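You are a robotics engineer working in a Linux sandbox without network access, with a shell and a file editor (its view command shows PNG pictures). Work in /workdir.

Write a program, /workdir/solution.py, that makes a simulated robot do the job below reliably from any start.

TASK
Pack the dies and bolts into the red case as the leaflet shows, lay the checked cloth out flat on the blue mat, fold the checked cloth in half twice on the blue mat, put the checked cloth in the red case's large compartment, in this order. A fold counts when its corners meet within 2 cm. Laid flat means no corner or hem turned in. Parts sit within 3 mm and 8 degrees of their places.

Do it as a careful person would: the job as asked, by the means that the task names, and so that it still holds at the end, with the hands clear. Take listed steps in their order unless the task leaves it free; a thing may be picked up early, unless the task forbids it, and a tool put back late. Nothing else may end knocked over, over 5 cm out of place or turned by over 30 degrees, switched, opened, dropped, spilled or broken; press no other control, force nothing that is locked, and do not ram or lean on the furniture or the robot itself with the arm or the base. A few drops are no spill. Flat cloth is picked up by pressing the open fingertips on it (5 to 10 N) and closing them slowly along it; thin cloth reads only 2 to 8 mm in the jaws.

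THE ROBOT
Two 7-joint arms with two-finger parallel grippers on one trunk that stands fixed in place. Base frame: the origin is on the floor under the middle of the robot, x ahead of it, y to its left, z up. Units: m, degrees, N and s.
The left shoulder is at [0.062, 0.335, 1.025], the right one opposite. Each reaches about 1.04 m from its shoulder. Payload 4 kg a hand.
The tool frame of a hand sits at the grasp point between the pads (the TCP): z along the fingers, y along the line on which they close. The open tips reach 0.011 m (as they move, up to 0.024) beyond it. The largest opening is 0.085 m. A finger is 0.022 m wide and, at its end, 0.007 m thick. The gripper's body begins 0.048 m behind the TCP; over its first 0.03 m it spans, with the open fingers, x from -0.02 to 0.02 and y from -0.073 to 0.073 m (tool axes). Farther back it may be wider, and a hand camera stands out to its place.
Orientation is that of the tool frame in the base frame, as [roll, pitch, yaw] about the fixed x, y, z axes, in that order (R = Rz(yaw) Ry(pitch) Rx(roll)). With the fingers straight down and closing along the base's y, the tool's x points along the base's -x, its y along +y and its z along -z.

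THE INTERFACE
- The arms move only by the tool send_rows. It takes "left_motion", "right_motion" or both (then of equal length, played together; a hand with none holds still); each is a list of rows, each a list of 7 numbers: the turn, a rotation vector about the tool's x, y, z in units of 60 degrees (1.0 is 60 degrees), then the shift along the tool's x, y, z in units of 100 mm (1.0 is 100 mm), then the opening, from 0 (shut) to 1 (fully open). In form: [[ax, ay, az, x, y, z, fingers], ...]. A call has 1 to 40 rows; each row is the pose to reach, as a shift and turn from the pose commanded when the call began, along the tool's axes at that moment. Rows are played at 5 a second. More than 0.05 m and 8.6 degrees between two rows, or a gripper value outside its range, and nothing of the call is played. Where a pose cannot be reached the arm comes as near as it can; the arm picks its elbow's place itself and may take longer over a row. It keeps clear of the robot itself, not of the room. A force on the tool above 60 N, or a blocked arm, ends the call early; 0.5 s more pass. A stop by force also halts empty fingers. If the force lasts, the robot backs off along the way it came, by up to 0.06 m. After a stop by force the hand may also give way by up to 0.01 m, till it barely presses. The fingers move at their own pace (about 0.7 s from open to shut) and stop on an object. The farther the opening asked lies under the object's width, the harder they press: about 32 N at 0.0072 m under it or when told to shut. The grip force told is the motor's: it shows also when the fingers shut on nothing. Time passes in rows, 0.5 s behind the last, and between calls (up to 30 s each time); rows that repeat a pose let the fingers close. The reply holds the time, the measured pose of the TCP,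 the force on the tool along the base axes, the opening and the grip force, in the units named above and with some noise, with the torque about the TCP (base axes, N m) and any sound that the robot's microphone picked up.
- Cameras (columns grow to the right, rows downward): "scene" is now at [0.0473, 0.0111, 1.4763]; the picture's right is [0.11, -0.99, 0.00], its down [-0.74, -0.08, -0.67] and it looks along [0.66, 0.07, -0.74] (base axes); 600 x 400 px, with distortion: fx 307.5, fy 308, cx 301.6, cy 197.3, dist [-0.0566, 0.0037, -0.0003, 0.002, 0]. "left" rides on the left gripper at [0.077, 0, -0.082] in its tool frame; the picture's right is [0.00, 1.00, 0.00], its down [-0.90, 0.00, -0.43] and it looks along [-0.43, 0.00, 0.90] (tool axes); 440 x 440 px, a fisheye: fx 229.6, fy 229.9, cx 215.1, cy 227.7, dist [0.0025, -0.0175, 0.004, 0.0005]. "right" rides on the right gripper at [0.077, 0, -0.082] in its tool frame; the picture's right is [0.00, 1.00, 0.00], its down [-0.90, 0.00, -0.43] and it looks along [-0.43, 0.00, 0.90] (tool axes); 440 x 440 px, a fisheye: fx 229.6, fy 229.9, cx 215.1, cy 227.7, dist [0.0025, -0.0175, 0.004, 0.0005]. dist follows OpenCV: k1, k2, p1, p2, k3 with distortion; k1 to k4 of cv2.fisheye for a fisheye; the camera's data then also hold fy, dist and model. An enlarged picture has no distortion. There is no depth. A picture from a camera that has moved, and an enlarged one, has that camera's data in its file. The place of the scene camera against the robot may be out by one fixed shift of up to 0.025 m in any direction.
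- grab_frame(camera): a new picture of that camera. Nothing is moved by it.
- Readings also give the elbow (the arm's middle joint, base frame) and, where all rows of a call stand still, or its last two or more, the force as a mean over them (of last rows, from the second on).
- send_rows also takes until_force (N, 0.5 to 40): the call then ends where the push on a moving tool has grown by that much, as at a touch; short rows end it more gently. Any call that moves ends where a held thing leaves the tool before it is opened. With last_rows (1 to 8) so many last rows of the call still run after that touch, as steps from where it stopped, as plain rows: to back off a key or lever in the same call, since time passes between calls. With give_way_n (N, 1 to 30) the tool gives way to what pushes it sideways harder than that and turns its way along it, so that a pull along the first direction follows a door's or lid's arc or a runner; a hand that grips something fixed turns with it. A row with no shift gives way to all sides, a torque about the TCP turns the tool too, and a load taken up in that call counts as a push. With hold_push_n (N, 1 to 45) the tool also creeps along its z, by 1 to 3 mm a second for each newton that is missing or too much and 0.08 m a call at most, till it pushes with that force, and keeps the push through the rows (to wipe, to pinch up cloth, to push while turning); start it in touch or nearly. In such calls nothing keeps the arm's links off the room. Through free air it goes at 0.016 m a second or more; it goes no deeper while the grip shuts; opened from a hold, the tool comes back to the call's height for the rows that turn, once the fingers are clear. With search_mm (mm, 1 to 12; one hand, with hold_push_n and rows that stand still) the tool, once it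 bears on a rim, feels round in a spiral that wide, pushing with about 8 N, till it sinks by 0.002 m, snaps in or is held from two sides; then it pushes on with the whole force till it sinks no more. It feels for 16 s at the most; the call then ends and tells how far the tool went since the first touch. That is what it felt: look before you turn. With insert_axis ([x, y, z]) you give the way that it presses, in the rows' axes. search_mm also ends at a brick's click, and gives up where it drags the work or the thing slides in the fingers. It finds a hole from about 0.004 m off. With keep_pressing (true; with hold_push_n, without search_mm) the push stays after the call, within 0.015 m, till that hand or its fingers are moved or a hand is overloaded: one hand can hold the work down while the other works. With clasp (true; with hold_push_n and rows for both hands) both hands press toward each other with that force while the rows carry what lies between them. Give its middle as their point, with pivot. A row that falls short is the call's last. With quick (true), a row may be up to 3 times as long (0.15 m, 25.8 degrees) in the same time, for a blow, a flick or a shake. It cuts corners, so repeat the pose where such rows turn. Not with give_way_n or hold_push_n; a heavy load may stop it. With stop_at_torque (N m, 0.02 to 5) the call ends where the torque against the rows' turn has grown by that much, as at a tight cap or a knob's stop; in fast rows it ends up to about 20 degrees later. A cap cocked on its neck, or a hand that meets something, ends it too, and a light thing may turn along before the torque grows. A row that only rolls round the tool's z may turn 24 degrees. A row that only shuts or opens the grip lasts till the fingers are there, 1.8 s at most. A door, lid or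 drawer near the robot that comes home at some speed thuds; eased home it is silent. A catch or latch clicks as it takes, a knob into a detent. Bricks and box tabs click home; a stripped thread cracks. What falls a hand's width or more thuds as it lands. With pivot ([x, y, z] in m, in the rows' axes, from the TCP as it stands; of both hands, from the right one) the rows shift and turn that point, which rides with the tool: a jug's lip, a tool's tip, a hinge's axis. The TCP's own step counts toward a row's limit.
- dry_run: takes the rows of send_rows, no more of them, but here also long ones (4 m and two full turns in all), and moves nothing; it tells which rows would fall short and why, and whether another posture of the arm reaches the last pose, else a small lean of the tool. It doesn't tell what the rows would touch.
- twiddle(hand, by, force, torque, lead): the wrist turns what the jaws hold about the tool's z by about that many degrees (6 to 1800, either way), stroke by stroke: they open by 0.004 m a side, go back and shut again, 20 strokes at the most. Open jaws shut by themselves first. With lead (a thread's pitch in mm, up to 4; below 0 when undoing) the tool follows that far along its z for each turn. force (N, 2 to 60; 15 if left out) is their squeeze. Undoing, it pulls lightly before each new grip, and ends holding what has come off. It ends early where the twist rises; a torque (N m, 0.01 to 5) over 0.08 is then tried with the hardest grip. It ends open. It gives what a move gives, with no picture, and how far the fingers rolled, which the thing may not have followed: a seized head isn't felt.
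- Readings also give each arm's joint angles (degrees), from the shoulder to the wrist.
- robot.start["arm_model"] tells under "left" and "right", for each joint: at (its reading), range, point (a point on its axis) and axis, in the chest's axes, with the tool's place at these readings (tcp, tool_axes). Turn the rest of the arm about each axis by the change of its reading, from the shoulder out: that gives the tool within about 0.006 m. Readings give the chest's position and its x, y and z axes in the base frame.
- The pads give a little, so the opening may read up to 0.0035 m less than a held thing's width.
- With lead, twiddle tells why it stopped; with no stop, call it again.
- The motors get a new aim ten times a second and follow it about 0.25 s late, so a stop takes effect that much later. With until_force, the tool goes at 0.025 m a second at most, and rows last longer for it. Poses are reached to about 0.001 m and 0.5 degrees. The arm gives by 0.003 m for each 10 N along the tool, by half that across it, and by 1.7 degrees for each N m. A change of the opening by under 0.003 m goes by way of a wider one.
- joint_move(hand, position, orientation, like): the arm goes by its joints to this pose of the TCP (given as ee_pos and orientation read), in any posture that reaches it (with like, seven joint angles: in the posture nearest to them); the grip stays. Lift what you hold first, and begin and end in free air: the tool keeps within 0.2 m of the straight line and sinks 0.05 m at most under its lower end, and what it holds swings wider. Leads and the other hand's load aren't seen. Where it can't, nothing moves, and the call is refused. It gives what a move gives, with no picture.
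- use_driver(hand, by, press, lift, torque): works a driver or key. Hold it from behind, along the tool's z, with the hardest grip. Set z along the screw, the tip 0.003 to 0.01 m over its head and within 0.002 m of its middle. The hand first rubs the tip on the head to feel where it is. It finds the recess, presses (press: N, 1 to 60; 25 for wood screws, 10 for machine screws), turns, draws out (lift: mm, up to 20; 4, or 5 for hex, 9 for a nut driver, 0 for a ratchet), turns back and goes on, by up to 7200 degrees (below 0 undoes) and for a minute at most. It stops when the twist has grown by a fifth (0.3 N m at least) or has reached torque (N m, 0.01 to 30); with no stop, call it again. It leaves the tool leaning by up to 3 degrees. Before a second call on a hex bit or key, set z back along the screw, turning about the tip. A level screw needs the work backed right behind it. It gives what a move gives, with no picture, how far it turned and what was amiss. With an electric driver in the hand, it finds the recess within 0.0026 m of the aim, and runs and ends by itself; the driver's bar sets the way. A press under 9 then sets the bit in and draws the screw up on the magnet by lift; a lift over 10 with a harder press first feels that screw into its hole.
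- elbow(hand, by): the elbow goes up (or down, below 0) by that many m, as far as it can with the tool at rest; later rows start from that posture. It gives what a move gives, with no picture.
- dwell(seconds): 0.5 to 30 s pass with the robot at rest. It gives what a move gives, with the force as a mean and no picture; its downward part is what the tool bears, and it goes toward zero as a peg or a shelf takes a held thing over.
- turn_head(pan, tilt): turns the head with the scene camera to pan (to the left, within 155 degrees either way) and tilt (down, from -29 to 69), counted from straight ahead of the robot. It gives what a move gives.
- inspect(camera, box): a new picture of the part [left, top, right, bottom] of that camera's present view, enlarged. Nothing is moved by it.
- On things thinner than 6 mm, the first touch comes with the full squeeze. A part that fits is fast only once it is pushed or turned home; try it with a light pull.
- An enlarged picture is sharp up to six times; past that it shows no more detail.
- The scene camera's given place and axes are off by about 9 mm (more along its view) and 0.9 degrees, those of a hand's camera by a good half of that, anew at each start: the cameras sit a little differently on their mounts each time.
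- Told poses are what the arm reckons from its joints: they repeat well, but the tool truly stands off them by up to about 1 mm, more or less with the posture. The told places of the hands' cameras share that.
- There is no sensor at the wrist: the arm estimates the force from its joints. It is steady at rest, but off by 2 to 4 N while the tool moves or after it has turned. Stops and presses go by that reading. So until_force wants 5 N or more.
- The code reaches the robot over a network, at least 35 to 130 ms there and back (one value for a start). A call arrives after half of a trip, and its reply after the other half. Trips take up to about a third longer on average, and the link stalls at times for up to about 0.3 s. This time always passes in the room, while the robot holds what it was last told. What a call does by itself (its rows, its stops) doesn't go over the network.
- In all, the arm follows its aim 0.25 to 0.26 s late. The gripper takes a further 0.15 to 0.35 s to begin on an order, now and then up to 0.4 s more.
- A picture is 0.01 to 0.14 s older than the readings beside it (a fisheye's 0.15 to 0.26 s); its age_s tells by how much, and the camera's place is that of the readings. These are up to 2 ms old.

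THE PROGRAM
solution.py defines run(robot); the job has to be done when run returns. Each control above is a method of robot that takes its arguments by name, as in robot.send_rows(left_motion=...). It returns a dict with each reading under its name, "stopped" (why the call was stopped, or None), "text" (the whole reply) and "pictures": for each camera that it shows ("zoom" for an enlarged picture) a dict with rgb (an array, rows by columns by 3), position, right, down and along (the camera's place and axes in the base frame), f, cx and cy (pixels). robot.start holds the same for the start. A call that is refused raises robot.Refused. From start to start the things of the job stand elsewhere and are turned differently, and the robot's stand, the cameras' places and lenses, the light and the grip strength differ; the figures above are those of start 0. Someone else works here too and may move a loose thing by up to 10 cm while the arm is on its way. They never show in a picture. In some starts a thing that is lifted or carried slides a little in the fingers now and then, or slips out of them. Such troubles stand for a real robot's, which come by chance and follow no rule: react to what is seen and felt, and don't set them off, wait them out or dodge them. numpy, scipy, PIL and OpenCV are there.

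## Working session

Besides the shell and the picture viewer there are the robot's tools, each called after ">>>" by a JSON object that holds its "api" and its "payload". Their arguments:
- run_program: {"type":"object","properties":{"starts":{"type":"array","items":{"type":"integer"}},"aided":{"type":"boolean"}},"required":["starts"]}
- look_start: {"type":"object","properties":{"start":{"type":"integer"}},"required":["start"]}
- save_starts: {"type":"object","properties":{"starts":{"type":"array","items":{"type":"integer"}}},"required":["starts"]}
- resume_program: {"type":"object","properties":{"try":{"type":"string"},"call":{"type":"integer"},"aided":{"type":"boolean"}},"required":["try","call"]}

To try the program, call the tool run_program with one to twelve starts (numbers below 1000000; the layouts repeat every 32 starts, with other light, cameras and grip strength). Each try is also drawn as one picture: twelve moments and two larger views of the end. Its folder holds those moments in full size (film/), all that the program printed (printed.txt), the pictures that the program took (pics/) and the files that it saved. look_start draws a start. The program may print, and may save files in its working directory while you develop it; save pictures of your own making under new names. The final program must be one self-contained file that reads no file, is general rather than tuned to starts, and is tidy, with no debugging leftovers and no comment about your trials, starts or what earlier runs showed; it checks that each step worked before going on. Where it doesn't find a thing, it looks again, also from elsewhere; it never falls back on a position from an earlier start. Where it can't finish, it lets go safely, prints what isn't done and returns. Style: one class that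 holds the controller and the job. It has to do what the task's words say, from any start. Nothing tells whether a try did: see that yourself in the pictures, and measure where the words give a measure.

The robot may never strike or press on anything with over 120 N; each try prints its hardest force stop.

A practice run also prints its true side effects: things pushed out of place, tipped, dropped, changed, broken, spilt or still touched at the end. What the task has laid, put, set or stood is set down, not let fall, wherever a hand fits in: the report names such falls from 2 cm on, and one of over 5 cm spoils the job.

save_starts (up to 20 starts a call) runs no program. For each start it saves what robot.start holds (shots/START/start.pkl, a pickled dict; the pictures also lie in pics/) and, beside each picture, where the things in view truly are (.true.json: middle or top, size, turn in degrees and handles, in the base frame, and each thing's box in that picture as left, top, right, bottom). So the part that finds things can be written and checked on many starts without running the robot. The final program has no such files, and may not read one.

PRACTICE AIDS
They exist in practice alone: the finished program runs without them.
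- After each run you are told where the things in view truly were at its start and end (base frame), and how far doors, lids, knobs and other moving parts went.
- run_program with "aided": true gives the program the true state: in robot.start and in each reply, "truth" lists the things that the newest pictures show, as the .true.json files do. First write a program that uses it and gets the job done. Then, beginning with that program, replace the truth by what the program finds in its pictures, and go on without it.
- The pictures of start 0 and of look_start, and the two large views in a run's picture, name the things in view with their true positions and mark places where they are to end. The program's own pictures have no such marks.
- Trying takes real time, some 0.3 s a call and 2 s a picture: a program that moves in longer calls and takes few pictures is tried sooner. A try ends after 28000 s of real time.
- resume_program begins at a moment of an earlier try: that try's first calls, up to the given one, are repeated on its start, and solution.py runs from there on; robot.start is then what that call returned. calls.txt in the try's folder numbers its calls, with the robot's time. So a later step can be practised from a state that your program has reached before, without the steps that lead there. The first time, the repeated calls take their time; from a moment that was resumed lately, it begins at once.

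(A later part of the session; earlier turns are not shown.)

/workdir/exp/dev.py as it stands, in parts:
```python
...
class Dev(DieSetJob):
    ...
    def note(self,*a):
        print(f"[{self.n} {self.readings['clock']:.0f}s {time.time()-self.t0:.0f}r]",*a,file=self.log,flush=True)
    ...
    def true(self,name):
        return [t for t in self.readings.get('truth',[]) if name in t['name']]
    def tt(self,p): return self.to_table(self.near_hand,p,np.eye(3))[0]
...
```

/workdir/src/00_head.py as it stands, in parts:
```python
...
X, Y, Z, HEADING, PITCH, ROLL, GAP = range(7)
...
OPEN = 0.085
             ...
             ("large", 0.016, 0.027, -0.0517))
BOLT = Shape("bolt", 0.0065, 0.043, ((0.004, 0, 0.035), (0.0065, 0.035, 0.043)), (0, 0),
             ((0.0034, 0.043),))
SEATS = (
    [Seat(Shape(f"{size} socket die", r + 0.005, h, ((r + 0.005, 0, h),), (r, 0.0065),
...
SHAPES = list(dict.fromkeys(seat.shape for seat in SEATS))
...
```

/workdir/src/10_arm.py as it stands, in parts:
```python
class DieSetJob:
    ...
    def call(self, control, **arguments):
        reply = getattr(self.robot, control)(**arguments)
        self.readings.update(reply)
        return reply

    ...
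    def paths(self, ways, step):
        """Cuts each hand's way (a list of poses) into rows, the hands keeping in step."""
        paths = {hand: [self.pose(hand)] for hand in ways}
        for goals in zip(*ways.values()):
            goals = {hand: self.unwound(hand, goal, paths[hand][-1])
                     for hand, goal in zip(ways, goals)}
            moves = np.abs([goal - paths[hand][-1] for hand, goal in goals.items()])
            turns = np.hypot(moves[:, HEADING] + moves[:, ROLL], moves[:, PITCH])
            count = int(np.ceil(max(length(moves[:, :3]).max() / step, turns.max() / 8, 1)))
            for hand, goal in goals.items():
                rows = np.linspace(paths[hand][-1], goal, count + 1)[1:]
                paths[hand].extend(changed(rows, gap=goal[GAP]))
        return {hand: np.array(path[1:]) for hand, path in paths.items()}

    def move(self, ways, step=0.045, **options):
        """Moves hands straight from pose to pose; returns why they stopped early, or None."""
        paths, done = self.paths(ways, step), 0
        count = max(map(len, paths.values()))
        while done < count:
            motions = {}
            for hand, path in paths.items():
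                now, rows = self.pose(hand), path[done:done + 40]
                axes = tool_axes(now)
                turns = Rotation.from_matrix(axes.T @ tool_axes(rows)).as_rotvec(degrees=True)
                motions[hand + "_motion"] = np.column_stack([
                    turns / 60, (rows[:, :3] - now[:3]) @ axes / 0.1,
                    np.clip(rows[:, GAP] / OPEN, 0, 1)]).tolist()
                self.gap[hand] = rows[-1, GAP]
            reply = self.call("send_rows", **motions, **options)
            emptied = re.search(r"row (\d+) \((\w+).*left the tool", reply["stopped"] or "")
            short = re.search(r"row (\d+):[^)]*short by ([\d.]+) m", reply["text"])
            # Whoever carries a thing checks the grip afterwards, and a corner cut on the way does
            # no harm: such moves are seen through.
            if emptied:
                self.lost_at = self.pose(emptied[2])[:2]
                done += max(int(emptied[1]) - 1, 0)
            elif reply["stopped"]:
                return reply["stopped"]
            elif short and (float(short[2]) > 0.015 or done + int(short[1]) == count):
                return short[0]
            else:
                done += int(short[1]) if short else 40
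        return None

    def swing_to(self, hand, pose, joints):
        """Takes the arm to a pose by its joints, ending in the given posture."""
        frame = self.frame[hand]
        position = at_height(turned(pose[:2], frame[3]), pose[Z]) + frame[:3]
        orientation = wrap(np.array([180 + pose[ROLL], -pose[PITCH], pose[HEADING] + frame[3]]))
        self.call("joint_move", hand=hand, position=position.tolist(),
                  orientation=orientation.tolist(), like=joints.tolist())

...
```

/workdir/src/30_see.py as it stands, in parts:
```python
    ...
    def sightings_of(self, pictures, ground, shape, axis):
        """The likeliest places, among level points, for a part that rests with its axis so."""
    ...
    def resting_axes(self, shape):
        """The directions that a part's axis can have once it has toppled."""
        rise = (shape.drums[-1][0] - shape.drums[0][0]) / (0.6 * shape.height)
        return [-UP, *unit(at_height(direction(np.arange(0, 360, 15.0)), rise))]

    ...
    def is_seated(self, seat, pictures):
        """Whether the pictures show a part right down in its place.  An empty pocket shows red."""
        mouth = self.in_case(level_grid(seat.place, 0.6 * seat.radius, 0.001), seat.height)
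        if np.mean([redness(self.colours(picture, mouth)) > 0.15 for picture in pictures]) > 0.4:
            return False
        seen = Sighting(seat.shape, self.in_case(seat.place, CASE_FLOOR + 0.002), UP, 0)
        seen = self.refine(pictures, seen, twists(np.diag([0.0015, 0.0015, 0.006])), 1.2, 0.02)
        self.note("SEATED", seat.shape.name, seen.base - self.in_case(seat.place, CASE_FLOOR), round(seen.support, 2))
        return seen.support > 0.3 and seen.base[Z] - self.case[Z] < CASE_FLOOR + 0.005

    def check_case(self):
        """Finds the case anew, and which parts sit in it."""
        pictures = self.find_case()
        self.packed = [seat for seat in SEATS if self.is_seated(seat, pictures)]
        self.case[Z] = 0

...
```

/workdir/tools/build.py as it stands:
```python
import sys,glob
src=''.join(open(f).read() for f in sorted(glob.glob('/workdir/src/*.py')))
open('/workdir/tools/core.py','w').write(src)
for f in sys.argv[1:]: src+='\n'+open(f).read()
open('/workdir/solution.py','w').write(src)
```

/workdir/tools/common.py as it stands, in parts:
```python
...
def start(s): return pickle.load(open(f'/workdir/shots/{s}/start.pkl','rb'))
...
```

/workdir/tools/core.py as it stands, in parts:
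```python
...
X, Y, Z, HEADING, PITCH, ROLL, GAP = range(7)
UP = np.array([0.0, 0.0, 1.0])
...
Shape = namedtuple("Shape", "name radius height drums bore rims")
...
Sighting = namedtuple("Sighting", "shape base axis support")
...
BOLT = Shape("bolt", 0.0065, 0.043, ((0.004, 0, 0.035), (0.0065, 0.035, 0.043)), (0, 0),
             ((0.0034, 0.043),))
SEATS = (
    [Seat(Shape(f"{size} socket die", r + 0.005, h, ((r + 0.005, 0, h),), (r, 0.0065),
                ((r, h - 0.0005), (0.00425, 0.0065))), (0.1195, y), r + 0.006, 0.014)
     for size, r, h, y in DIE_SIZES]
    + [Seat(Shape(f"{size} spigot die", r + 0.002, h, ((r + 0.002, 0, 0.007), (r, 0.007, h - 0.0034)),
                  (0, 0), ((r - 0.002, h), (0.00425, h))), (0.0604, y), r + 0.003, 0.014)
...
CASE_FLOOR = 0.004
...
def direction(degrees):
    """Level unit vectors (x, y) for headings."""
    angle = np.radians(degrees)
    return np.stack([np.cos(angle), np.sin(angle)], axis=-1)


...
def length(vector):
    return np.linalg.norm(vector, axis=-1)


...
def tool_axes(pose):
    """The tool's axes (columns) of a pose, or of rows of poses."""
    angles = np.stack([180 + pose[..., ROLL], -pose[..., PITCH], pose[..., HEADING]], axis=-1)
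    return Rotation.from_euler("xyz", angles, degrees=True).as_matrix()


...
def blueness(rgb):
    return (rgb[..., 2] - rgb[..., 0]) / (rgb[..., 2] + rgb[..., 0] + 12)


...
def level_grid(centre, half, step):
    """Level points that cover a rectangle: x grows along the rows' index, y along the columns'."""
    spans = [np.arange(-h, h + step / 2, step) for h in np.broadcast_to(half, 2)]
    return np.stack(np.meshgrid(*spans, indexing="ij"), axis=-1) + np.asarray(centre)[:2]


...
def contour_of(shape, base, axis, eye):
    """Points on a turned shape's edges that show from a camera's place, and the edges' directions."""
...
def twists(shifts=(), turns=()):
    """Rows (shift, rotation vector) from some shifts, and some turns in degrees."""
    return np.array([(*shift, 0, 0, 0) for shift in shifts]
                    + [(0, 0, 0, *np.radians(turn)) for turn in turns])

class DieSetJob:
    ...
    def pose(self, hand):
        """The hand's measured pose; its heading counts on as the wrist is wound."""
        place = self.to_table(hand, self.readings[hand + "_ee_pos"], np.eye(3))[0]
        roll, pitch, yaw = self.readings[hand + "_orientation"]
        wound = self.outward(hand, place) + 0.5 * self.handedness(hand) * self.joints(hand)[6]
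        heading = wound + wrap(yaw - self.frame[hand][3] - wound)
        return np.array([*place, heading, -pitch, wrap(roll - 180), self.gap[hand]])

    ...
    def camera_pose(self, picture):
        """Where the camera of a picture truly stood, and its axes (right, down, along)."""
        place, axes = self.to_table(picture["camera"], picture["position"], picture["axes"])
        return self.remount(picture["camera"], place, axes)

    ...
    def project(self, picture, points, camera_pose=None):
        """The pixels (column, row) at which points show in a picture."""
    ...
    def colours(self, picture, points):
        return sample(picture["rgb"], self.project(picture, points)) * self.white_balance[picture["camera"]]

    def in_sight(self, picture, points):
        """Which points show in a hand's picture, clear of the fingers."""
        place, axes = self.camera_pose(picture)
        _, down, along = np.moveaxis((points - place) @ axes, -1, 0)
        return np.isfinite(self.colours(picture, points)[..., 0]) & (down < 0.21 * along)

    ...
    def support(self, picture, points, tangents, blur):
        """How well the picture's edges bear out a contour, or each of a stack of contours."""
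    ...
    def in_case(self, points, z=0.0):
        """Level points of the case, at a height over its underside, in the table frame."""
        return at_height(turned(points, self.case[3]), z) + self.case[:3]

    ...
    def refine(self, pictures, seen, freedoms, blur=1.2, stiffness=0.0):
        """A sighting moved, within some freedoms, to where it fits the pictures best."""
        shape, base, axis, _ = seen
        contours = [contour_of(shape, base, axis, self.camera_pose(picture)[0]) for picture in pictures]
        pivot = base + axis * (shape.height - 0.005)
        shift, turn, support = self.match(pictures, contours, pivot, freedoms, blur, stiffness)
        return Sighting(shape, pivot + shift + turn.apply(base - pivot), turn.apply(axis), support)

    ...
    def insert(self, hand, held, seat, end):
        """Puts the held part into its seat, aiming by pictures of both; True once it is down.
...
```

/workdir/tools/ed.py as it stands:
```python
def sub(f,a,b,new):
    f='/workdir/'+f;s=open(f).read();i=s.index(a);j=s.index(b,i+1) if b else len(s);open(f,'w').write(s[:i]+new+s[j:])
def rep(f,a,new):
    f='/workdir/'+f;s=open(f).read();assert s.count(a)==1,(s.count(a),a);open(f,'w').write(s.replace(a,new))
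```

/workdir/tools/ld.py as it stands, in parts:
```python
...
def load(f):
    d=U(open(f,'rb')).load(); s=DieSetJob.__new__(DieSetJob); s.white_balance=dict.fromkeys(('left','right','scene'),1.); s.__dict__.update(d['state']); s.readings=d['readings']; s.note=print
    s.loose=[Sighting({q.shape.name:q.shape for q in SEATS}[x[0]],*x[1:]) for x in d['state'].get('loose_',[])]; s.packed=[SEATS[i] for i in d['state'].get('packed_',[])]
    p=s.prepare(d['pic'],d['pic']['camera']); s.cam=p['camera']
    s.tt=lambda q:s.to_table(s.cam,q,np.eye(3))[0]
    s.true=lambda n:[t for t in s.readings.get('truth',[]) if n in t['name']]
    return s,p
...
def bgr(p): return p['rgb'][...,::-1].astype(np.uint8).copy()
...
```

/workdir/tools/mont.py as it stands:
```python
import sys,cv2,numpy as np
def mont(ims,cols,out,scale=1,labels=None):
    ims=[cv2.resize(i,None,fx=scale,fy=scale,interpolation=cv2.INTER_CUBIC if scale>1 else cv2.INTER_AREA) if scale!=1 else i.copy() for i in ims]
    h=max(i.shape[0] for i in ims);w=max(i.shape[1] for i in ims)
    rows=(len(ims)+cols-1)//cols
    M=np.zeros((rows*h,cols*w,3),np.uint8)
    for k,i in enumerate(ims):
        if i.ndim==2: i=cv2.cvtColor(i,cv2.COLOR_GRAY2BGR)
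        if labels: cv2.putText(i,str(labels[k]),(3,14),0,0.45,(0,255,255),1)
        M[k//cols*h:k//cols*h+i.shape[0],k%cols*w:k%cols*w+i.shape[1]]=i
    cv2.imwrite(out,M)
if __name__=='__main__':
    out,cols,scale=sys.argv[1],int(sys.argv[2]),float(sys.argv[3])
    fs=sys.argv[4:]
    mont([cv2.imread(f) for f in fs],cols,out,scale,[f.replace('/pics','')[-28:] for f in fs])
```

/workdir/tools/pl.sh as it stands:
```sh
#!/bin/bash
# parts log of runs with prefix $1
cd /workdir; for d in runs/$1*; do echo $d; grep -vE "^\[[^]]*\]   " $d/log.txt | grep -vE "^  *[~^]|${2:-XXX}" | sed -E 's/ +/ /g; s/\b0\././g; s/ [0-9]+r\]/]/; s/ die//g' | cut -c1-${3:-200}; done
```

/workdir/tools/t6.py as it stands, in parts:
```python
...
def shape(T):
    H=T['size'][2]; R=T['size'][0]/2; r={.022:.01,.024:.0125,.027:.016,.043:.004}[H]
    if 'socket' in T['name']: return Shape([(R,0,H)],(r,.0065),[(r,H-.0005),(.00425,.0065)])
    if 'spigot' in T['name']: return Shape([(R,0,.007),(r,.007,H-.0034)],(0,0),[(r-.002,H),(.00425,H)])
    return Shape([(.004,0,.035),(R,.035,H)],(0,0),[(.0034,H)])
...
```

View /workdir/view/a.png

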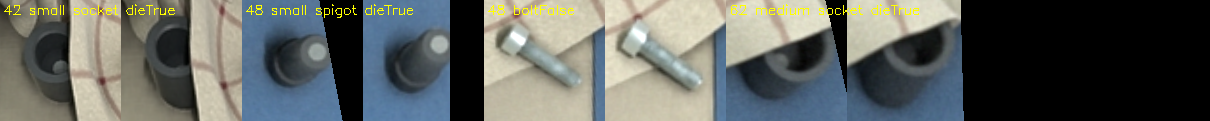

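```bash
cd /workdir && grep SURVEY runs/030_start62/log.txt | sed -n 3p | grep -o "medium socket[^;]*"; grep SURVEY runs/030_start42/log.txt | sed -n 2p | grep -o "small socket[^;]*"; tools/pl.sh 030_start62 "SURVEY" 150 | sed -n 5,8p; grep -E "^\[(34|35|36|37) " runs/030_start62/log.txt | sed -E 's/ +/ /g; s/\b0\././g; s/ e\[.*j\[[^]]*\]//'| cut -c1-150; echo; tools/pl.sh 030_start33 "SURVEY|HOLD|SEAT |LOWER" 130 | sed -n 17,42p; for d in runs/030*; do grep -A4 "CASE" $d/log.txt | grep SEATED | head -2 | awk '{printf "%s ", $NF}'; done; echo; grep -h -B1 -A0 "HOLD" runs/030_start42/log.txt | head -0; grep -oh "w0\.0[23][0-9]* g[2-9][0-9]" runs/030_start42/log.txt | uniq | tr '\n' ' ' | cut -c1-400
```

```text
medium socket die [ 0.249 -0.245  0.015] [0. 1. 0.] 0.37
small socket die [0.07  0.38  0.012] [-0. -1.  0.] 0.37
[31 68s] MOVE small socket 79 left [ .0076 .3939 .0326 86.0257 42. . .046 ] [ -.0973 -.0403 .0346 -60.9292 42. . .035 ] [-.093 -.048 .002] False
[33 84s] CLOSE small socket [.004 .4014 . ] [. . 1.] [.63]
[41 100s] TRUE [([-.088, -.032, .014], 0)]
[45 106s] MOVE small socket 19 right [-.0883 -.0357 .0355 48.5793 30. . .046 ] [ .1137 -.2395 .0375 -48.405 30. . .035 ] [ .1165 -.2427 .004 ] True
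[34 86s 146r] send_rows {'left_motion': 4} l[ .0042 .3928 .0545 86.2205 41.8 . .046 ] F[-1.4, -.2, -1.2] w0.0464 g0.0 
[35 88s 147r] send_rows {'left_motion': 5, 'until_force': 12} l[ .0028 .3924 .0319 86.2205 41.8 . .046 ] F[1.8, .0, -1.1] w0.0464 g0.1 
[36 89s 149r] send_rows {'left_motion': 2} l[ .0033 .3935 .0331 85.6205 42.3 .2 . ] F[.0, -1.7, .3] w0.0296 g25.5 
[37 90s 151r] send_rows {'left_motion': 3} l[ .0035 .3931 .0675 85.6205 42.2 .1 . ] F[.1, -.1, -2.0] w0.0296 g25.9 

[83 180s] MOVE small spigot 3 left [ .0175 .0253 .0364 10.0224 24. . .04 ] [ .0547 -.2409 .0384 -41.853 24. . .029 ] [ .0564 -.242
[85 184s] CLOSE small spigot [.02 .0252 .002 ] [. . 1.] [.51]
[99 205s] SEATED small spigot [ .0004 -.0002 -.0001] .55
[99 205s] TRUE [([.057, -.244, .015], 0)]
[99 205s] MOVE medium spigot 35 left [ -.1537 .3796 .0337 141.4886 30. . .045 ] [ .0538 -.2919 .0377 -60.2303 30. . .034 ] [ .0559
[101 213s] CLOSE medium spigot [-.1568 .3831 . ] [. . 1.] [.6]
[116 242s] SEATED medium spigot [ .0004 -.001 .0078] .52
[122 250s] CASE [-.0046 -.3056 -.0024 -.0217] .6208678585753313
[122 250s] SEATED small socket [.0001 .0002 .0021] .65
[122 250s] SEATED medium socket [ .0001 -.0001 .0025] .65
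[122 250s] SEATED large socket [.0005 .0006 .0009] .67
[122 250s] SEATED small spigot [ . -.0004 .0075] .54
[122 250s] SEATED medium spigot [-.0002 . .0032] .57
[122 250s] SEATED bolt [-.0002 .0006 .0006] .15
[122 250s] SEATED bolt [-.0015 -.001 -.004 ] .28
[122 250s] TRUE [([.056, -.296, .016], 0)]
[128 270s] MOVE small spigot 31 left [ .0516 -.2409 .0484 -42.0481 24. . .04 ] [ .0539 -.2419 .0384 -26.9194 24. . .029 ] [ .0558 
[130 275s] CLOSE small spigot [ .0569 -.2451 .014 ] [. . 1.] [.52]
[144 294s] SEATED small spigot [ .0003 .0001 -.0003] .55
[144 294s] TRUE [([.056, -.244, .015], 0)]
[144 294s] MOVE large spigot 8 left [-.1063 .2955 .0327 94.3307 24. . .052 ] [ .055 -.3564 .0367 -48.681 24. . .041 ] [ .0559 -.35
[146 300s] CLOSE large spigot [-.1054 .2975 . ] [. . 1.] [.52]
[160 324s] SEATED large spigot [ .0006 . -.0018] .51
[160 324s] TRUE [([.056, -.357, .017], 0)]
[160 324s] MOVE bolt 3 left [ -.0268 .1108 .0584 -40.9855 24. . .029 ] [ .0831 -.3222 .0604 -45.1821 24. . .018 ] [ .085 -.3241 .0
[162 329s] CLOSE bolt [-.0243 .1086 .002 ] [. . 1.] [.61]
0.32 0.14 0.12 0.24 0.16 0.28 0.14 0.16 0.17 0.3 0.15 0.16 0.27 0.16 0.14 0.15 0.15 0.16 0.25 0.15 0.16 0.14 0.22 0.16 
w0.0295 g20 w0.0304 g20 w0.0295 g20 w0.0288 g20 w0.0295 g20 w0.0288 g20 w0.0349 g20 
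```

```bash
cd /workdir/tools && cat > t15.py <<'EOF'
from ld import *
def events(pre,key):
    for d in sorted(glob.glob(f'/workdir/runs/{pre}*')):
        cur=''
        for l in open(d+'/log.txt'):
            if '] MOVE' in l: cur=l.split('MOVE ')[1]
            if f'] {key}' in l: yield d,int(l.split()[0][1:]),cur,l
def crop(s,p,pts,over=None,size=250):
    px=s.project(p,pts); c=(px.min(0)+px.max(0))/2; r=(px.max(0)-px.min(0)).max()*.75; k=size/2/r
    im=cv2.warpAffine(bgr(p),np.array([[k,0,size/2-k*c[0]],[0,k,size/2-k*c[1]]]),(size,size),flags=cv2.INTER_CUBIC)
    im=(255*(im/255.)**.7).astype(np.uint8)
    for q in (s.project(p,over)-c)*k+size/2 if over is not None else (): im[int(round(q[1]))%size,int(round(q[0]))%size]=(0,255,0)
    return im
if __name__=='__main__':
  ims=[];lab=[]
  for key in ('CLOSE','HOLD'):
    for d,n,cur,l in [e for e in events('030',key) if e[2].startswith('bolt')][:(9 if key=='CLOSE' else 6)][-6:]:
        s,p=load(f'{d}/p{n:03d}.pkl'); h=s.cam
        t=min(s.true('bolt'),key=lambda t:length(s.tt(t['centre'])-s.pose(h)[:3])); b=s.tt(t['centre'])-UP*.0215
        pts=contour_of(BOLT,b,UP,s.camera_pose(p)[0])[0]; ims.append(crop(s,p,pts,pts)); lab.append(f"{d[-2:]} {n} {key} p{s.pose(h)[PITCH]:.0f} t{t['tilt']}")
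  mont(ims,6,'/workdir/view/a.png',.9,lab); print(t)
EOF
python3 t15.py
```

```text
{'name': 'die bolt', 'centre': [0.688, -0.256, 0.796], 'size': [0.013, 0.013, 0.043], 'yaw': -76.0, 'tilt': 2, 'foot_top_z': [0.774, 0.818]}
```

View /workdir/view/a.png

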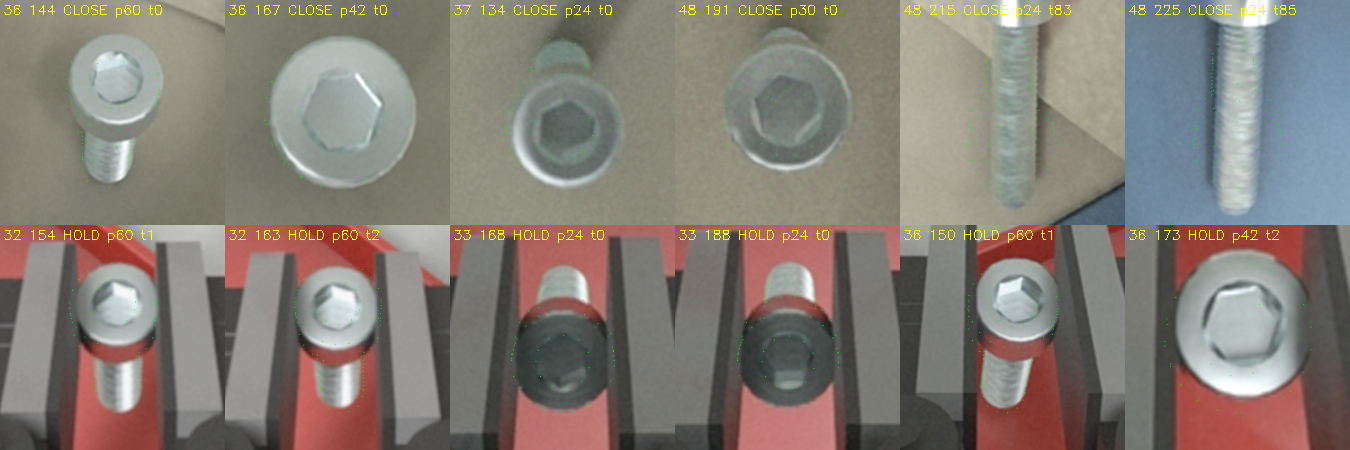

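```bash
cd /workdir/tools && cat > t16.py <<'EOF'
from t15 import *
def B(rs,rh,rims,top=.043): return Shape('bolt',.0065,.043,((rs,0,.035),(rh,.035,top)),(0,0),rims)
M={'old':BOLT,'a':B(.0038,.0063,((.0033,.043),)),'b':B(.0038,.0065,((.0033,.043),(.0059,.043)),.0424),'c':B(.0037,.0062,((.0032,.043),))}
for key in ('CLOSE','HOLD'):
  R={k:[] for k in M}
  for d,n,cur,l in [e for e in events('030',key) if e[2].startswith('bolt')]:
    s,p=load(f'{d}/p{n:03d}.pkl'); h=s.cam
    t=min(s.true('bolt'),key=lambda t:length(s.tt(t['centre'])-s.pose(h)[:3])); b=s.tt(t['centre'])-UP*.0215
    if t['tilt']>4: continue
    for k,sh in M.items():
        x=Sighting(sh,b,UP,0); A=tool_axes(s.pose(h))
        for reach,turn,blur in ((.008,20,3),(.002,5,1.2)): x=s.refine([p],x,twists(A.T*[[reach],[.001],[reach]],[A[:,1]*turn]),blur,.04)
        R[k].append('%.0f/%.0f'%(1000*(x.base-b)[2],100*x.support))
  for k in M: print(key,k,*R[k])
# seats
for k,sh in M.items():
  o={True:[],False:[]}
  for d,n,cur,l in events('030','CASE'):
    s,b=load(f'{d}/p{n:03d}.pkl'); a=load([f for f in sorted(glob.glob(d+'/p*.pkl')) if int(f[-7:-4])<n][-1])[1]
    s.case=np.array([float(x) for x in re.findall(r'-?\d*\.\d*',l.split('CASE')[1])][:4])
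    for seat in SEATS[6:]:
        base=s.in_case(seat.place,CASE_FLOOR); tr=any(length(s.tt(t['centre'])[:2]-base[:2])<.004 for t in s.true('bolt'))
        x=s.refine([a,b],Sighting(sh,base,UP,0),twists(np.diag([.0015,.0015,.003])),1.2,.02)
        o[tr].append(round(100*min(float(s.support(p,*contour_of(sh,x.base,UP,s.camera_pose(p)[0]),1.2)) for p in (a,b))))
  print(k,o[True],sorted(o[False])[-6:])
EOF
python3 t16.py
```

```text
CLOSE old -3/63 -1/64 -1/64 -1/60 0/63 1/58 2/58 -2/65 1/61 -2/65 -5/56 -1/66 -1/57 -2/66
CLOSE a 1/59 1/61 3/60 2/59 3/62 3/61 6/58 2/67 5/63 2/65 -1/56 3/66 0/58 3/66
CLOSE b 2/53 2/56 3/55 3/57 3/53 4/54 2/55 3/55 5/54 2/54 -1/53 4/52 0/55 4/54
CLOSE c 3/58 5/63 4/61 2/59 5/63 6/60 0/54 4/68 7/62 4/66 0/53 5/69 1/57 2/69
HOLD old -1/56 -6/62 -5/51 -4/46 -0/45 -7/58 1/36 -2/43 -2/41 -3/45 -2/47 -2/43
HOLD a -4/64 -3/61 -1/51 -1/48 -2/64 -3/58 -0/42 -1/41 -0/40 -5/31 -1/48 -0/46
HOLD b -3/57 -1/60 -2/51 -1/47 -0/45 -2/52 -0/42 -1/42 -0/41 -1/46 -0/46 -0/42
HOLD c -2/67 -1/67 -0/49 -0/50 -1/48 -5/57 -0/34 0/38 -0/42 1/45 -0/49 -0/44
old [9, 8, 43, 42] [6, 6, 9, 9, 9, 12]
a [9, 9, 44, 44] [7, 8, 9, 10, 11, 16]
b [8, 7, 46, 45] [7, 7, 10, 12, 15, 18]
c [8, 10, 41, 43] [7, 8, 10, 11, 12, 17]
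```

```bash
cd /workdir && cat > /tmp/e.py <<'EOF'
import sys; sys.path.insert(0,'tools')
from ed import *
sub('src/00_head.py','BOLT = Shape','SEATS = (','''BOLT = Shape("bolt", 0.0065, 0.043, ((0.0038, 0, 0.035), (0.0065, 0.035, 0.0424)), (0, 0),
             ((0.0059, 0.043), (0.0033, 0.043)))
''')
S='src/30_see.py'
sub(S,'        seen = Sighting(seat.shape, self.in_case(seat.place, CASE_FLOOR + 0.002)','    def check_case(','''        seen = Sighting(seat.shape, self.in_case(seat.place, CASE_FLOOR), UP, 0)
        freedoms = twists(np.diag([0.0012, 0.0012, 0.002]))
        support = min(self.refine([picture], seen, freedoms).support for picture in pictures)
        self.note("SEATED", seat.shape.name, np.zeros(3), round(support, 2))
        return support > 0.3

''')
A='src/10_arm.py'
sub(A,'        paths, done = self.paths(ways, step), 0','    def swing_to(','''        while any(map(len, ways.values())):
            paths, motions = self.paths(ways, step), {}
            for hand, path in paths.items():
                now, rows = self.pose(hand), path[:40]
                axes = tool_axes(now)
                turns = Rotation.from_matrix(axes.T @ tool_axes(rows)).as_rotvec(degrees=True)
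                motions[hand + "_motion"] = np.column_stack([
                    turns / 60, (rows[:, :3] - now[:3]) @ axes / 0.1,
                    np.clip(rows[:, GAP] / OPEN, 0, 1)]).tolist()
                self.gap[hand] = rows[-1, GAP]
            reply = self.call("send_rows", **motions, **options)
            emptied = re.search(r"row (\\d+) \\((\\w+).*left the tool", reply["stopped"] or "")
            short = re.search(r"row (\\d+):.*?short by ([\\d.]+) m", reply["text"])
            # Whoever carries a thing checks the grip afterwards, and a corner cut on the way does
            # no harm: such moves are seen through.
            if emptied:
                self.lost_at = self.pose(emptied[2])[:2]
            elif reply["stopped"]:
                return reply["stopped"]
            elif short and (float(short[2]) > 0.015 or int(short[1]) == len(path)):
                return short[0]
            done = int(emptied[1]) - 1 if emptied else int(short[1]) if short else 40
            ways = {hand: path[done:] for hand, path in paths.items()}
        return None

''')
rep(A,'max(length(moves[:, :3]).max() / step, turns.max() / 8, 1)))','max(length(moves[:, :3]).max() / step, turns.max() / 8, 1) - 1e-6))')
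EOF
python3 /tmp/e.py; python3 tools/build.py; cd tools; cat > t17.py <<'EOF'
from t15 import *
import time
SH={q.name:q for q in SHAPES}
def surveys(pres):
  for pre in pres:
    for d,n,cur,l in events(pre,'SURVEY'):
        s,b=load(f'{d}/p{n:03d}.pkl'); a=load([f for f in sorted(glob.glob(d+'/p*.pkl')) if int(f[-7:-4])<n][-1])[1]
        for t in s.true('die'):
            if 'case' in t['name'] or t['tilt']<30: continue
            c=s.tt(t['centre'])
            if s.in_sight(a,c) and s.in_sight(b,c): yield d,n,s,[a,b],SH[t['name'].replace('die bolt','bolt')],c,t
if __name__=='__main__':
  ims=[];lab=[]
  for d,n,s,P,sh,c,t in list(surveys(sys.argv[1:]))[:15]:
    g=level_grid(c.round(2),.05,.002).reshape(-1,2); t0=time.time()
    F=sorted([x for ax in s.resting_axes(sh) for x in s.sightings_of(P,g,sh,ax)],key=lambda x:-x.support)
    o=[f'{100*x.support:.0f}@{1000*length((x.base+x.axis*sh.height/2-c)[:2]):.0f}' for x in F[:2]]
    ims.append(np.hstack([top(s,p,c[:2],.03,.0005,c[2]) for p in P])); lab.append(f"{d[-2:]} {n} {' '.join(o)} b"+' '.join('%.2f'%blueness(s.colours(p,c)) for p in P))
  mont(ims,5,'/workdir/view/a.png',1,lab)
EOF
python3 t17.py 030; grep -E "^\[(113|114|121) " ../runs/030_start50/log.txt | sed -E 's/ +/ /g; s/\b0\././g' | cut -c1-330;  grep -E "^\[(101|102|107) " ../runs/030_start50/log.txt | grep -E "MOVE|send" | sed -E 's/ +/ /g; s/\b0\././g' | cut -c1-200
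```

```text
[114 218s 372r] send_rows {'right_motion': 17} r[-.0034 -.1985 .0686 54.2605 35.8 -.3 . ] F[-.1, 1.1, -1.6] w0.0197 g41.1 e[-.28 -.61 .3 ] j[-30, 88, -91, 88, -89, -56, 176] {'right hand out of reach, approached as far as the arm can': 'row 14 (row 14: joint 7 at its end (1 is at the shoulder); short by .027 m and 1.0 degrees)'}
[121 220s 381r] send_rows {'right_motion': 6} r[-.0028 -.1993 .0687 54.2605 35.8 -.3 . ] F[-.1, 1.1, -.6] w0.0197 g40.5 e[-.28 -.61 .3 ] j[-30, 89, -93, 88, -88, -57, 176] {'right hand out of reach, approached as far as the arm can': 'row 1 (row 1: joint 7 at its end (1 is at the shoulder); short by .017 m and 1.0 degrees)'}
[101 203s 339r] MOVE small spigot die 17 right [ .0373 .1514 .0359 39.0847 36. . .04 ] [ .0516 -.2483 .0379 57.3506 36. . .029 ] [ .0553 -.2424 .004 ] True
[102 208s 346r] send_rows {'right_motion': 17, 'left_motion': 17} l[-.317 .2863 .2 -.0524 .1 -.2 .085 ] F[.2, -.3, .9] w0.0853 g0.1 e[-.54 .14 .67] j[58, 22, 80, 119, -26, 59, 35] r[ .0376 .1511 .0855
[107 214s 359r] send_rows {'right_motion': 3} r[ .0376 .1523 .0679 39.0605 35.9 .2 . ] F[-.2, 1.3, -2.1] w0.0197 g40.2 e[-.25 -.24 .35] j[23, 81, -68, 42, -96, -50, 150] 
```

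View /workdir/view/a.png

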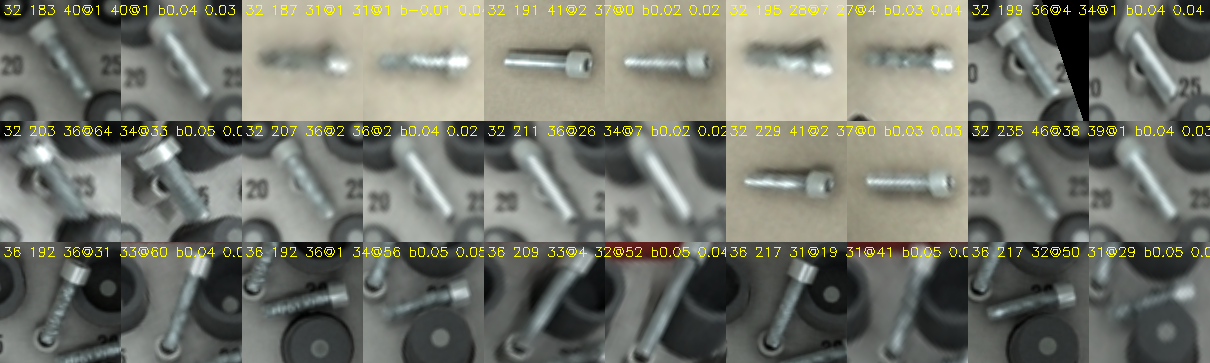

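```bash
cd /workdir && grep -E "^\[(8[2-9]|9[0-9]|10[0-2]) " runs/030_start50/log.txt | grep -E "right_motion|joint_move" | sed -E 's/^\[([0-9]+) .* r\[([^]]*)\].* (j\[[^]]*\]).*/\1 \2 \3/; s/ +/ /g; s/\b0\././g; s/(\.[0-9]{2})[0-9]+/\1/g' | awk 'NR<6||NR%3==0'; python3 - <<'EOF'
import re,glob,numpy as np
for d in sorted(glob.glob('/workdir/runs/030*')):
    J=np.array([eval(x) for x in re.findall(r' j(\[[^]]*\])',open(d+'/log.txt').read())]); t=open(d+'/log.txt').read()
    print(d[-2:],'j6<5:',(J[:,5]<5).sum(),'|j3|>70:',(abs(J[:,2])>70).sum(),len(J),'swings',t.count('joint_move'),end='; ')
EOF
sed -i 's/^        elif .\] VAR.*/        elif "] TROUBLE" in l: o.append("<<"+l.split("TROUBLE")[1][:30]+">>")\n        elif "] STOWED" in l: o.append("STOW%.2f,%.3f"%tuple(map(float,l.split()[-2:])))\n        elif "out of reach" in l: o.append("OOR#"+n)/; s/^    L=open.*/    L=open(d+"\/log.txt").read().splitlines(); fold=False; k=[i for i,l in enumerate(L) if "] CLOTH" in l]\n    if not k: continue\n    L=L[k[0]:]/' tools/cs.py; echo; python3 tools/cs.py 030
```

```text
82 -.14 .36 .07 87.76 53.8 -.3 .06 j[32, 92, -85, 36, 60, 36, 34]
84 -.14 .36 .05 87.86 54.2 -.3 .05 j[32, 94, -85, 35, 59, 35, 37]
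85 -.14 .36 .02 87.16 54.2 .5 .05 j[33, 96, -86, 34, 58, 34, 39]
86 -.14 .36 .02 87.86 53.8 -.5 . j[33, 96, -85, 34, 59, 34, 39]
87 -.14 .36 .06 87.96 53.8 -.5 . j[32, 93, -86, 36, 61, 36, 35]
88 -.14 .36 .06 87.96 53.8 -.5 . j[32, 90, -72, 36, 43, 32, 41]
91 -.01 -.32 .06 -57.23 53.9 .1 . j[27, 61, -5, 81, -108, -64, 44]
96 .10 -.34 .04 -57.43 51.7 .2 . j[19, 72, -8, 52, -112, -65, 65]
99 .10 -.34 .08 -57.33 52.6 -.2 .04 j[19, 70, -9, 52, -112, -68, 67]
32 j6<5: 42 |j3|>70: 12 213 swings 8; 33 j6<5: 22 |j3|>70: 4 528 swings 17; 35 j6<5: 25 |j3|>70: 4 107 swings 2; 36 j6<5: 36 |j3|>70: 52 218 swings 9; 37 j6<5: 40 |j3|>70: 0 205 swings 15; 39 j6<5: 2 |j3|>70: 2 56 swings 2; 42 j6<5: 2 |j3|>70: 44 232 swings 2; 46 j6<5: 3 |j3|>70: 12 120 swings 2; 48 j6<5: 2 |j3|>70: 38 256 swings 2; 50 j6<5: 26 |j3|>70: 44 375 swings 11; 56 j6<5: 34 |j3|>70: 20 485 swings 11; 62 j6<5: 8 |j3|>70: 36 121 swings 3; 
030_start33 |#198 0.28 w8.0 |#207 0.29 f102 p0.81 w5.6/1.6 s47 |#216 0.44 f88 p0.87 w6.4/2.0 s264 |#226 0.46 f95 p0.55 w2.0/0.8 |#232 0.44 f100 p0.84 w3.2/2.0 s138 |#241 0.64 f62 p0.98 w2.7/2.0 s203 |#250 0.93 f25 w1.2/1.6 |#255 0.96 f18 w2.0/2.7 |#260 0.97 f17 p1.00 w2.0/2.0 s194 |#269 0.91 f28 w2.4/2.7 |#274 0.97 f16 w2.7/1.2 |#279 0.98 f13 |#281 0.98 f12 p1.00 w2.0/2.0 s196 |#290 0.94 f20 w2.4/2.4 |#295 0.96 f12 w2.0/2.4 |#300 0.98 f7 FOLD w2.0/2.0 |#311 0.51 <2,3> <11,11> f10 w2.0 FOLD w2.4/2.0 OOR#319 OOR#320 OOR#321 << an arm is held up (row 1: the>> OOR#322 |#327 0.21 <30,30> <48,48> <58,58> w8.0 |#338 0.39 f85 p0.86 w0.0/5.6 |#344 0.36 f86 p0.81 w2.4/2.0 s148 |#353 0.66 f50 p0.58 w2.0/1.6 s115 |#362 0.79 f55 p0.53 w1.6/1.6 s265! |#371 0.39 f210 p0.70 w2.0/2.7 s170 OOR#379 << row 1 steps farther than a ro>> |#386 0.45 f93 p0.70 w2.0/6.4 s198 |#395 0.45 f86 p0.70 w8.4/0.0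 |#401 0.44 f88 p0.97 w2.4/2.0 s174 |#411 0.8 f32 p0.95 w7.6/2.0 s165 (# .move(ways, step):) TimeoutError: cap [417 1054s 3008r
030_start37 |#155 0.28 w5.9 (#162 2 (right hand): the held thing left the tool; the commanded ) |#166 0.28 w5.6 |#175 0.43 f75 p0.53 w1.8/1.8 s96 |#184 0.68 f61 p0.96 w1.8/2.1 OOR#188 OOR#189 OOR#191 s258 OOR#192 << an arm is held up (row 21: th>> OOR#194 OOR#195 OOR#200 OOR#203 << an arm is held up (row 1: the>> OOR#206 OOR#209 << an arm is held up (row 1: the>> OOR#212 OOR#215 << an arm is held up (row 1: the>> OOR#218 [218 461s 1286r
030_start50 |#253 0.22 w7.3 |#262 0.36 f104 p0.70 w2.7/2.7 s179 |#271 0.5 f76 p0.79 w1.6/2.7 s121 |#281 0.58 f85 p0.85 w4.1/1.9 s78 |#291 0.5 f96 p1.00 w1.9/2.4 s204 |#300 0.73 f47 p1.00 w1.6/1.9 s191 |#309 0.9 f17 w2.7/2.4 |#314 0.94 f12 w1.6/2.4 |#319 0.96 f9 FOLD w1.9/1.6 |#327 0.5 <2,3> <3,3> f6 w2.4 FOLD w1.9/1.9 |#338 0.26 <2,5> <6,8> <6,6> <32,33> <37,37> <38,38> f7 w4.9 w3.2 STOW0.25,0.000 |#354 0 <1,5> <8,13> <9,10> <19,19> <22,23> <22,22> [356 749s 2085r
030_start56 |#211 0.31 w1.9 |#220 0.33 f108 p0.87 w1.9/1.6 s93 |#229 0.7 f71 p0.99 w1.6/1.9 s190 |#238 0.78 f51 p0.82 w8.0/1.9 (#241 2 (left hand): the held thing left the tool; the commanded p) |#245 0.75 f48 p0.66 w1.6/1.6 s144 |#257 0.57 f66 p0.56 w1.6/1.6 s164 |#266 0.84 f42 p1.00 w1.6/2.6 s189 |#275 0.8 f43 p0.70 w1.9/2.9 s151 |#284 0.83 f45 p0.70 w1.6/1.6 OOR#290 s177 |#295 0.74 f41 p0.70 w1.6/1.9 s179 |#304 0.88 f22 p0.99 w1.9/1.6 s177 |#313 0.81 f39 p0.90 w1.6/2.9 s185 |#322 0.81 f32 p0.95 w6.4/2.6 s163 |#331 0.76 f37 p0.95 w1.6/1.6 s148 |#340 0.72 f46 w7.0 |#347 0.34 f104 p0.49 w2.6/2.9 s139 |#357 0.68 f74 p0.60 w1.6/6.4 s151 |#366 0.66 f56 p1.00 w1.6/2.6 s197 |#377 0.69 f41 p0.56 w2.9/3.5 s117 |#386 0.61 f76 w1.9 TimeoutError: cap [391 1003s 3005r
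```

```bash
cd /workdir && python3 - <<'EOF'
import re,glob,numpy as np,pickle
print(pickle.load(open('runs/030_start35/start.pkl','rb'))['arm_model']['right']['range'])
for st in (35,37,56,33):
    prev={};o=[]
    for l in open(f'runs/030_start{st}/log.txt'):
        for h,p,j in re.findall(r' ([lr])\[([^]]*)\] F.*? j(\[[^]]*\])',l):
            j=eval(j);p=np.array(p.split(),float);cur=(l.split()[0][1:],p,j)
            if h in prev and (prev[h][2][5]<0)!=(j[5]<0):
                f=lambda c:f"({c[1][0]:.2f},{c[1][1]:.2f},{c[1][2]:.2f} h{c[1][3]:.0f} p{c[1][4]:.0f} j3 {c[2][2]} j5 {c[2][4]} j6 {c[2][5]})"
                o.append(f"{h}#{cur[0]} {l.split()[3][:5]} {f(prev[h])}>{f(cur)}".replace('0.','.'))
            prev[h]=cur
    print(st,*o[:6],sep='\n  ')
EOF
grep -E "^\[(18[6-9]|19[0-5]) " runs/030_start37/log.txt | grep -E "send|joint" | sed -E 's/ +/ /g; s/\b0\././g; s/(\.[0-9]{2})[0-9]+/\1/g; s/F\[[^]]*\]//g; s/\{.(left|right)_m[^}]*\}//; s/hand out of reach.*short by/OOR/; s/, /,/g; s/ [0-9]+s [0-9]+r//; s/ g[0-9.]+//g' | cut -c1-260
```

```text
[[-175.0, 175.0], [-126.0, 126.0], [-175.0, 175.0], [2.0, 145.0], [-175.0, 175.0], [-117.0, 117.0], [-175.0, 175.0]]
35
  r#46 send_ (.11,-.24,.09 h-44 p24 j3 0 j5 42 j6 31)>(-.14,.38,.08 h81 p36 j3 7 j5 112 j6 -18)
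  r#52 send_ (-.14,.38,.07 h81 p36 j3 4 j5 108 j6 -16)>(-.01,-.30,.06 h-34 p36 j3 -32 j5 117 j6 51)
  r#92 send_ (-.09,-.03,.07 h-10 p24 j3 -32 j5 83 j6 39)>(-.01,-.33,.07 h19 p24 j3 -27 j5 152 j6 -2)
  r#108 send_ (.06,.13,.07 h39 p24 j3 20 j5 138 j6 -21)>(-.01,-.27,.07 h-29 p24 j3 19 j5 120 j6 5)
  r#111 send_ (-.01,-.27,.07 h-29 p24 j3 21 j5 120 j6 4)>(.02,-.22,.07 h-28 p24 j3 45 j5 116 j6 -11)
37
  l#5 send_ (-.07,.09,.15 h-97 p13 j3 -30 j5 18 j6 59)>(-.16,.09,.15 h-78 p37 j3 -27 j5 12 j6 -2)
  l#7 send_ (-.16,.09,.15 h-78 p37 j3 -27 j5 12 j6 -2)>(-.11,-.01,.15 h31 p21 j3 27 j5 -19 j6 59)
  r#71 send_ (-.12,.35,.07 h47 p24 j3 -28 j5 59 j6 31)>(-.01,-.33,.06 h14 p24 j3 -28 j5 154 j6 -2)
  r#81 joint (.11,-.36,.08 h14 p24 j3 -6 j5 149 j6 -21)>(.11,-.36,.08 h14 p24 j3 -26 j5 8 j6 19)
  r#107 send_ (-.16,.14,.07 h-22 p18 j3 -14 j5 43 j6 40)>(-.01,-.30,.07 h19 p18 j3 -3 j5 138 j6 -15)
  r#150 joint (.08,-.32,.10 h-43 p25 j3 63 j5 117 j6 -30)>(.08,-.32,.10 h-43 p25 j3 43 j5 -35 j6 18)
56
  l#11 send_ (-.00,.07,.18 h-90 p8 j3 -23 j5 11 j6 81)>(-.15,.07,.18 h-53 p37 j3 -37 j5 -14 j6 -6)
  l#13 send_ (-.15,.07,.18 h-53 p37 j3 -37 j5 -14 j6 -6)>(-.03,-.06,.18 h60 p8 j3 61 j5 -44 j6 88)
  r#46 send_ (-.09,-.07,.07 h8 p36 j3 -11 j5 71 j6 31)>(-.01,-.28,.07 h64 p36 j3 0 j5 124 j6 -37)
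  r#62 send_ (.07,.12,.07 h41 p48 j3 39 j5 118 j6 -28)>(-.02,-.30,.07 h-0 p48 j3 -11 j5 133 j6 35)
  r#148 send_ (-.10,.25,.07 h55 p48 j3 -36 j5 63 j6 25)>(-.02,-.33,.06 h-19 p48 j3 50 j5 27 j6 -3)
  r#155 send_ (.05,-.35,.04 h-19 p48 j3 44 j5 28 j6 -1)>(.05,-.35,.08 h-19 p48 j3 42 j5 29 j6 4)
33
  r#6 send_ (-.12,.02,.15 h-47 p19 j3 16 j5 -5 j6 53)>(-.17,-.09,.15 h61 p45 j3 -16 j5 30 j6 -7)
  r#8 send_ (-.17,-.09,.15 h61 p45 j3 -16 j5 30 j6 -7)>(-.08,-.09,.15 h83 p19 j3 -34 j5 24 j6 56)
  l#38 send_ (-.07,.37,.07 h89 p30 j3 2 j5 64 j6 32)>(-.01,-.27,.07 h-54 p30 j3 11 j5 108 j6 -12)
  l#48 joint (.11,-.24,.08 h-54 p31 j3 20 j5 117 j6 -27)>(.11,-.24,.08 h-53 p31 j3 3 j5 -42 j6 19)
  l#107 send_ (-.04,-.18,.07 h-24 p30 j3 12 j5 110 j6 7)>(-.01,-.30,.07 h-61 p30 j3 0 j5 133 j6 -11)
  l#123 joint (-.01,-.20,.19 h-43 p28 j3 52 j5 126 j6 -33)>(-.01,-.20,.19 h-43 p29 j3 2 j5 -4 j6 21)
[186] send_rows  l[-.11 .05 .02 15.51 18.3 . . ]  w0.00 e[-.51 .1 .38] j[70,76,29,28,-19,63,-30] r[ -.05 -.11 .02 15.73 -11.8 -.2 . ]  w0.00 e[-.16 -.11 .6 ] j[-25,41,9,108,-7,43,9] 
[187] send_rows  l[-.12 .05 .03 15.41 17.9 -.1 . ]  w0.00 e[-.51 .1 .39] j[70,76,29,28,-19,64,-30] r[ -.05 -.10 .03 15.83 -12. -.1 . ]  w0.00 e[-.16 -.11 .61] j[-25,40,9,108,-7,45,9] 
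[188] send_rows  l[ -.13 -.00 .18 71.01 22.6 -27.4 . ]  w0.00 e[-.61 .01 .48] j[89,62,46,46,-20,54,-85] r[ .02 -.03 .18 72.93 -11.8 .2 . ]  w0.00 e[-.2 -.11 .63] j[-20,34,-2,83,10,71,42] {'left OOR .00 m and 2.0 degrees)'}
[189] send_rows  l[ -.13 -.00 .19 74.01 22.8 -29.2 . ]  w0.00 e[-.62 .01 .48] j[90,62,48,46,-19,54,-89] r[ .02 -.02 .19 77.83 -12.1 . . ]  w0.00 e[-.12 -.21 .58] j[-46,45,-54,79,41,85,22] {'left OOR .01 m and 4.0 degrees)'}
[190] send_rows  l[ -.10 .09 .31 88.31 12.2 -36.2 . ]  w0.00 e[-.6 .08 .53] j[80,54,50,40,-25,61,-92] r[ .07 .10 .31 88.03 -12.2 -.1 . ]  w0.00 e[-.11 -.07 .54] j[-20,53,-49,32,47,113,41] 
[191] send_rows  l[ -.15 .09 .31 88.31 12. -36.4 . ]  w0.00 e[-.65 .06 .57] j[87,47,51,56,-22,53,-91] r[ .11 .10 .31 87.93 -12. -.1 . ]  w0.00 e[-.12 -.01 .5 ] j[-12,59,-9,10,19,118,58] {'right OOR .00 m and .0 degrees)'}
[192] send_rows  l[ -.15 -.11 .04 88.41 8.4 -32. . ]  w0.00 e[-.51 .09 .36] j[71,81,-52,32,84,66,-147] r[ .11 -.12 .03 88.13 -11.9 -.3 . ]  w0.00 e[-.1 -.14 .55] j[-34,51,-6,83,21,52,58] {'left OOR .01 m and 5.0 degrees)'}
[193] send_rows  l[ -.15 -.11 .03 88.41 8.3 -31.9 . ]  w0.00 e[-.51 .09 .35] j[71,82,-52,32,84,65,-147] r[ .11 -.12 .03 88.13 -12. -.3 . ]  w0.00 e[-.1 -.14 .55] j[-34,51,-6,83,21,52,58] 
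[194] send_rows  l[ -.15 -.11 .04 87.91 8.3 -32. .01 ]  w0.01 e[-.51 .1 .36] j[70,80,-52,33,84,66,-147] r[ .11 -.12 .06 88.13 -12. -.4 .01]  w0.01 e[-.11 -.15 .57] j[-34,48,-7,82,21,55,60] {'left OOR .01 m and .0 degrees)'}
[195] send_rows  l[ -.15 -.11 .04 87.91 8.3 -32. .01 ]  w0.01 e[-.51 .1 .36] j[70,80,-52,33,84,66,-147] r[ .11 -.12 .07 88.13 -12. -.3 .01]  w0.01 e[-.12 -.15 .57] j[-34,47,-7,82,20,56,60] {'left OOR .02 m and 1.0 degrees)'}
```

```bash
cd /workdir/tools && cat > cm.py <<'EOF'
# cm.py cols scale RUN_START[:from[-to]] ... : cloth looks with true corners (green), detected corners (red), next pinches (yellow L, cyan R) and lay direction
import sys; from ld import *
ims=[];lab=[];cols=int(sys.argv[1]);sc=float(sys.argv[2]); N=r'-?\d*\.?\d+(?:e-?\d+)?'
for a in sys.argv[3:]:
    r,_,ix=a.partition(':'); d=f'/workdir/runs/{r.split("_")[0]}_start{r.split("_")[1]}'; lo,_,hi=ix.partition('-'); lo=int(lo or 0); hi=int(hi or 9999); im=None
    px=lambda q:(int((.19+cy-q[1])*1000*sc),int((.19-q[0])*1000*sc))
    for l in open(d+'/log.txt'):
        if not l.startswith('['): continue
        n=int(l.split()[0][1:])
        if '] CLOTH' in l:
            im=None
            if not lo<=n<=hi: continue
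            s,p=load(f'{d}/p{n:03d}.pkl'); cy=-.3 if 'CLOTH 0 ' in l else 0; im=top(s,p,(0,cy),.19,.001/sc); t=s.true('checked cloth')
            for q in t[0]['own_corners'] if t else (): cv2.circle(im,px(s.tt(q)),3,(0,255,0),1)
            ims.append(im); lab.append(f"{r[4:]} #{n} {t and t[0]['lies_open']}")
        elif im is not None and ('] PAIR' in l or '] FOLD' in l):
            A=[np.array(re.findall(N,x),float) for x in re.findall(r'array\(([^)]*)\)',l)]
            for q,hp,c in zip(A[:2],A[2:],((0,255,255),(255,255,0))): cv2.line(im,px(q+direction(hp[0]+90)*.015),px(q-direction(hp[0]+90)*.015),c,2)
            if 'PAIR' in l: lab[-1]+=' a'+l.split()[6]
mont(ims,cols,'/workdir/view/a.png',1,lab)
EOF
python3 cm.py 7 .52 030_56 030_50:0-320
```

```text
(no output)
```

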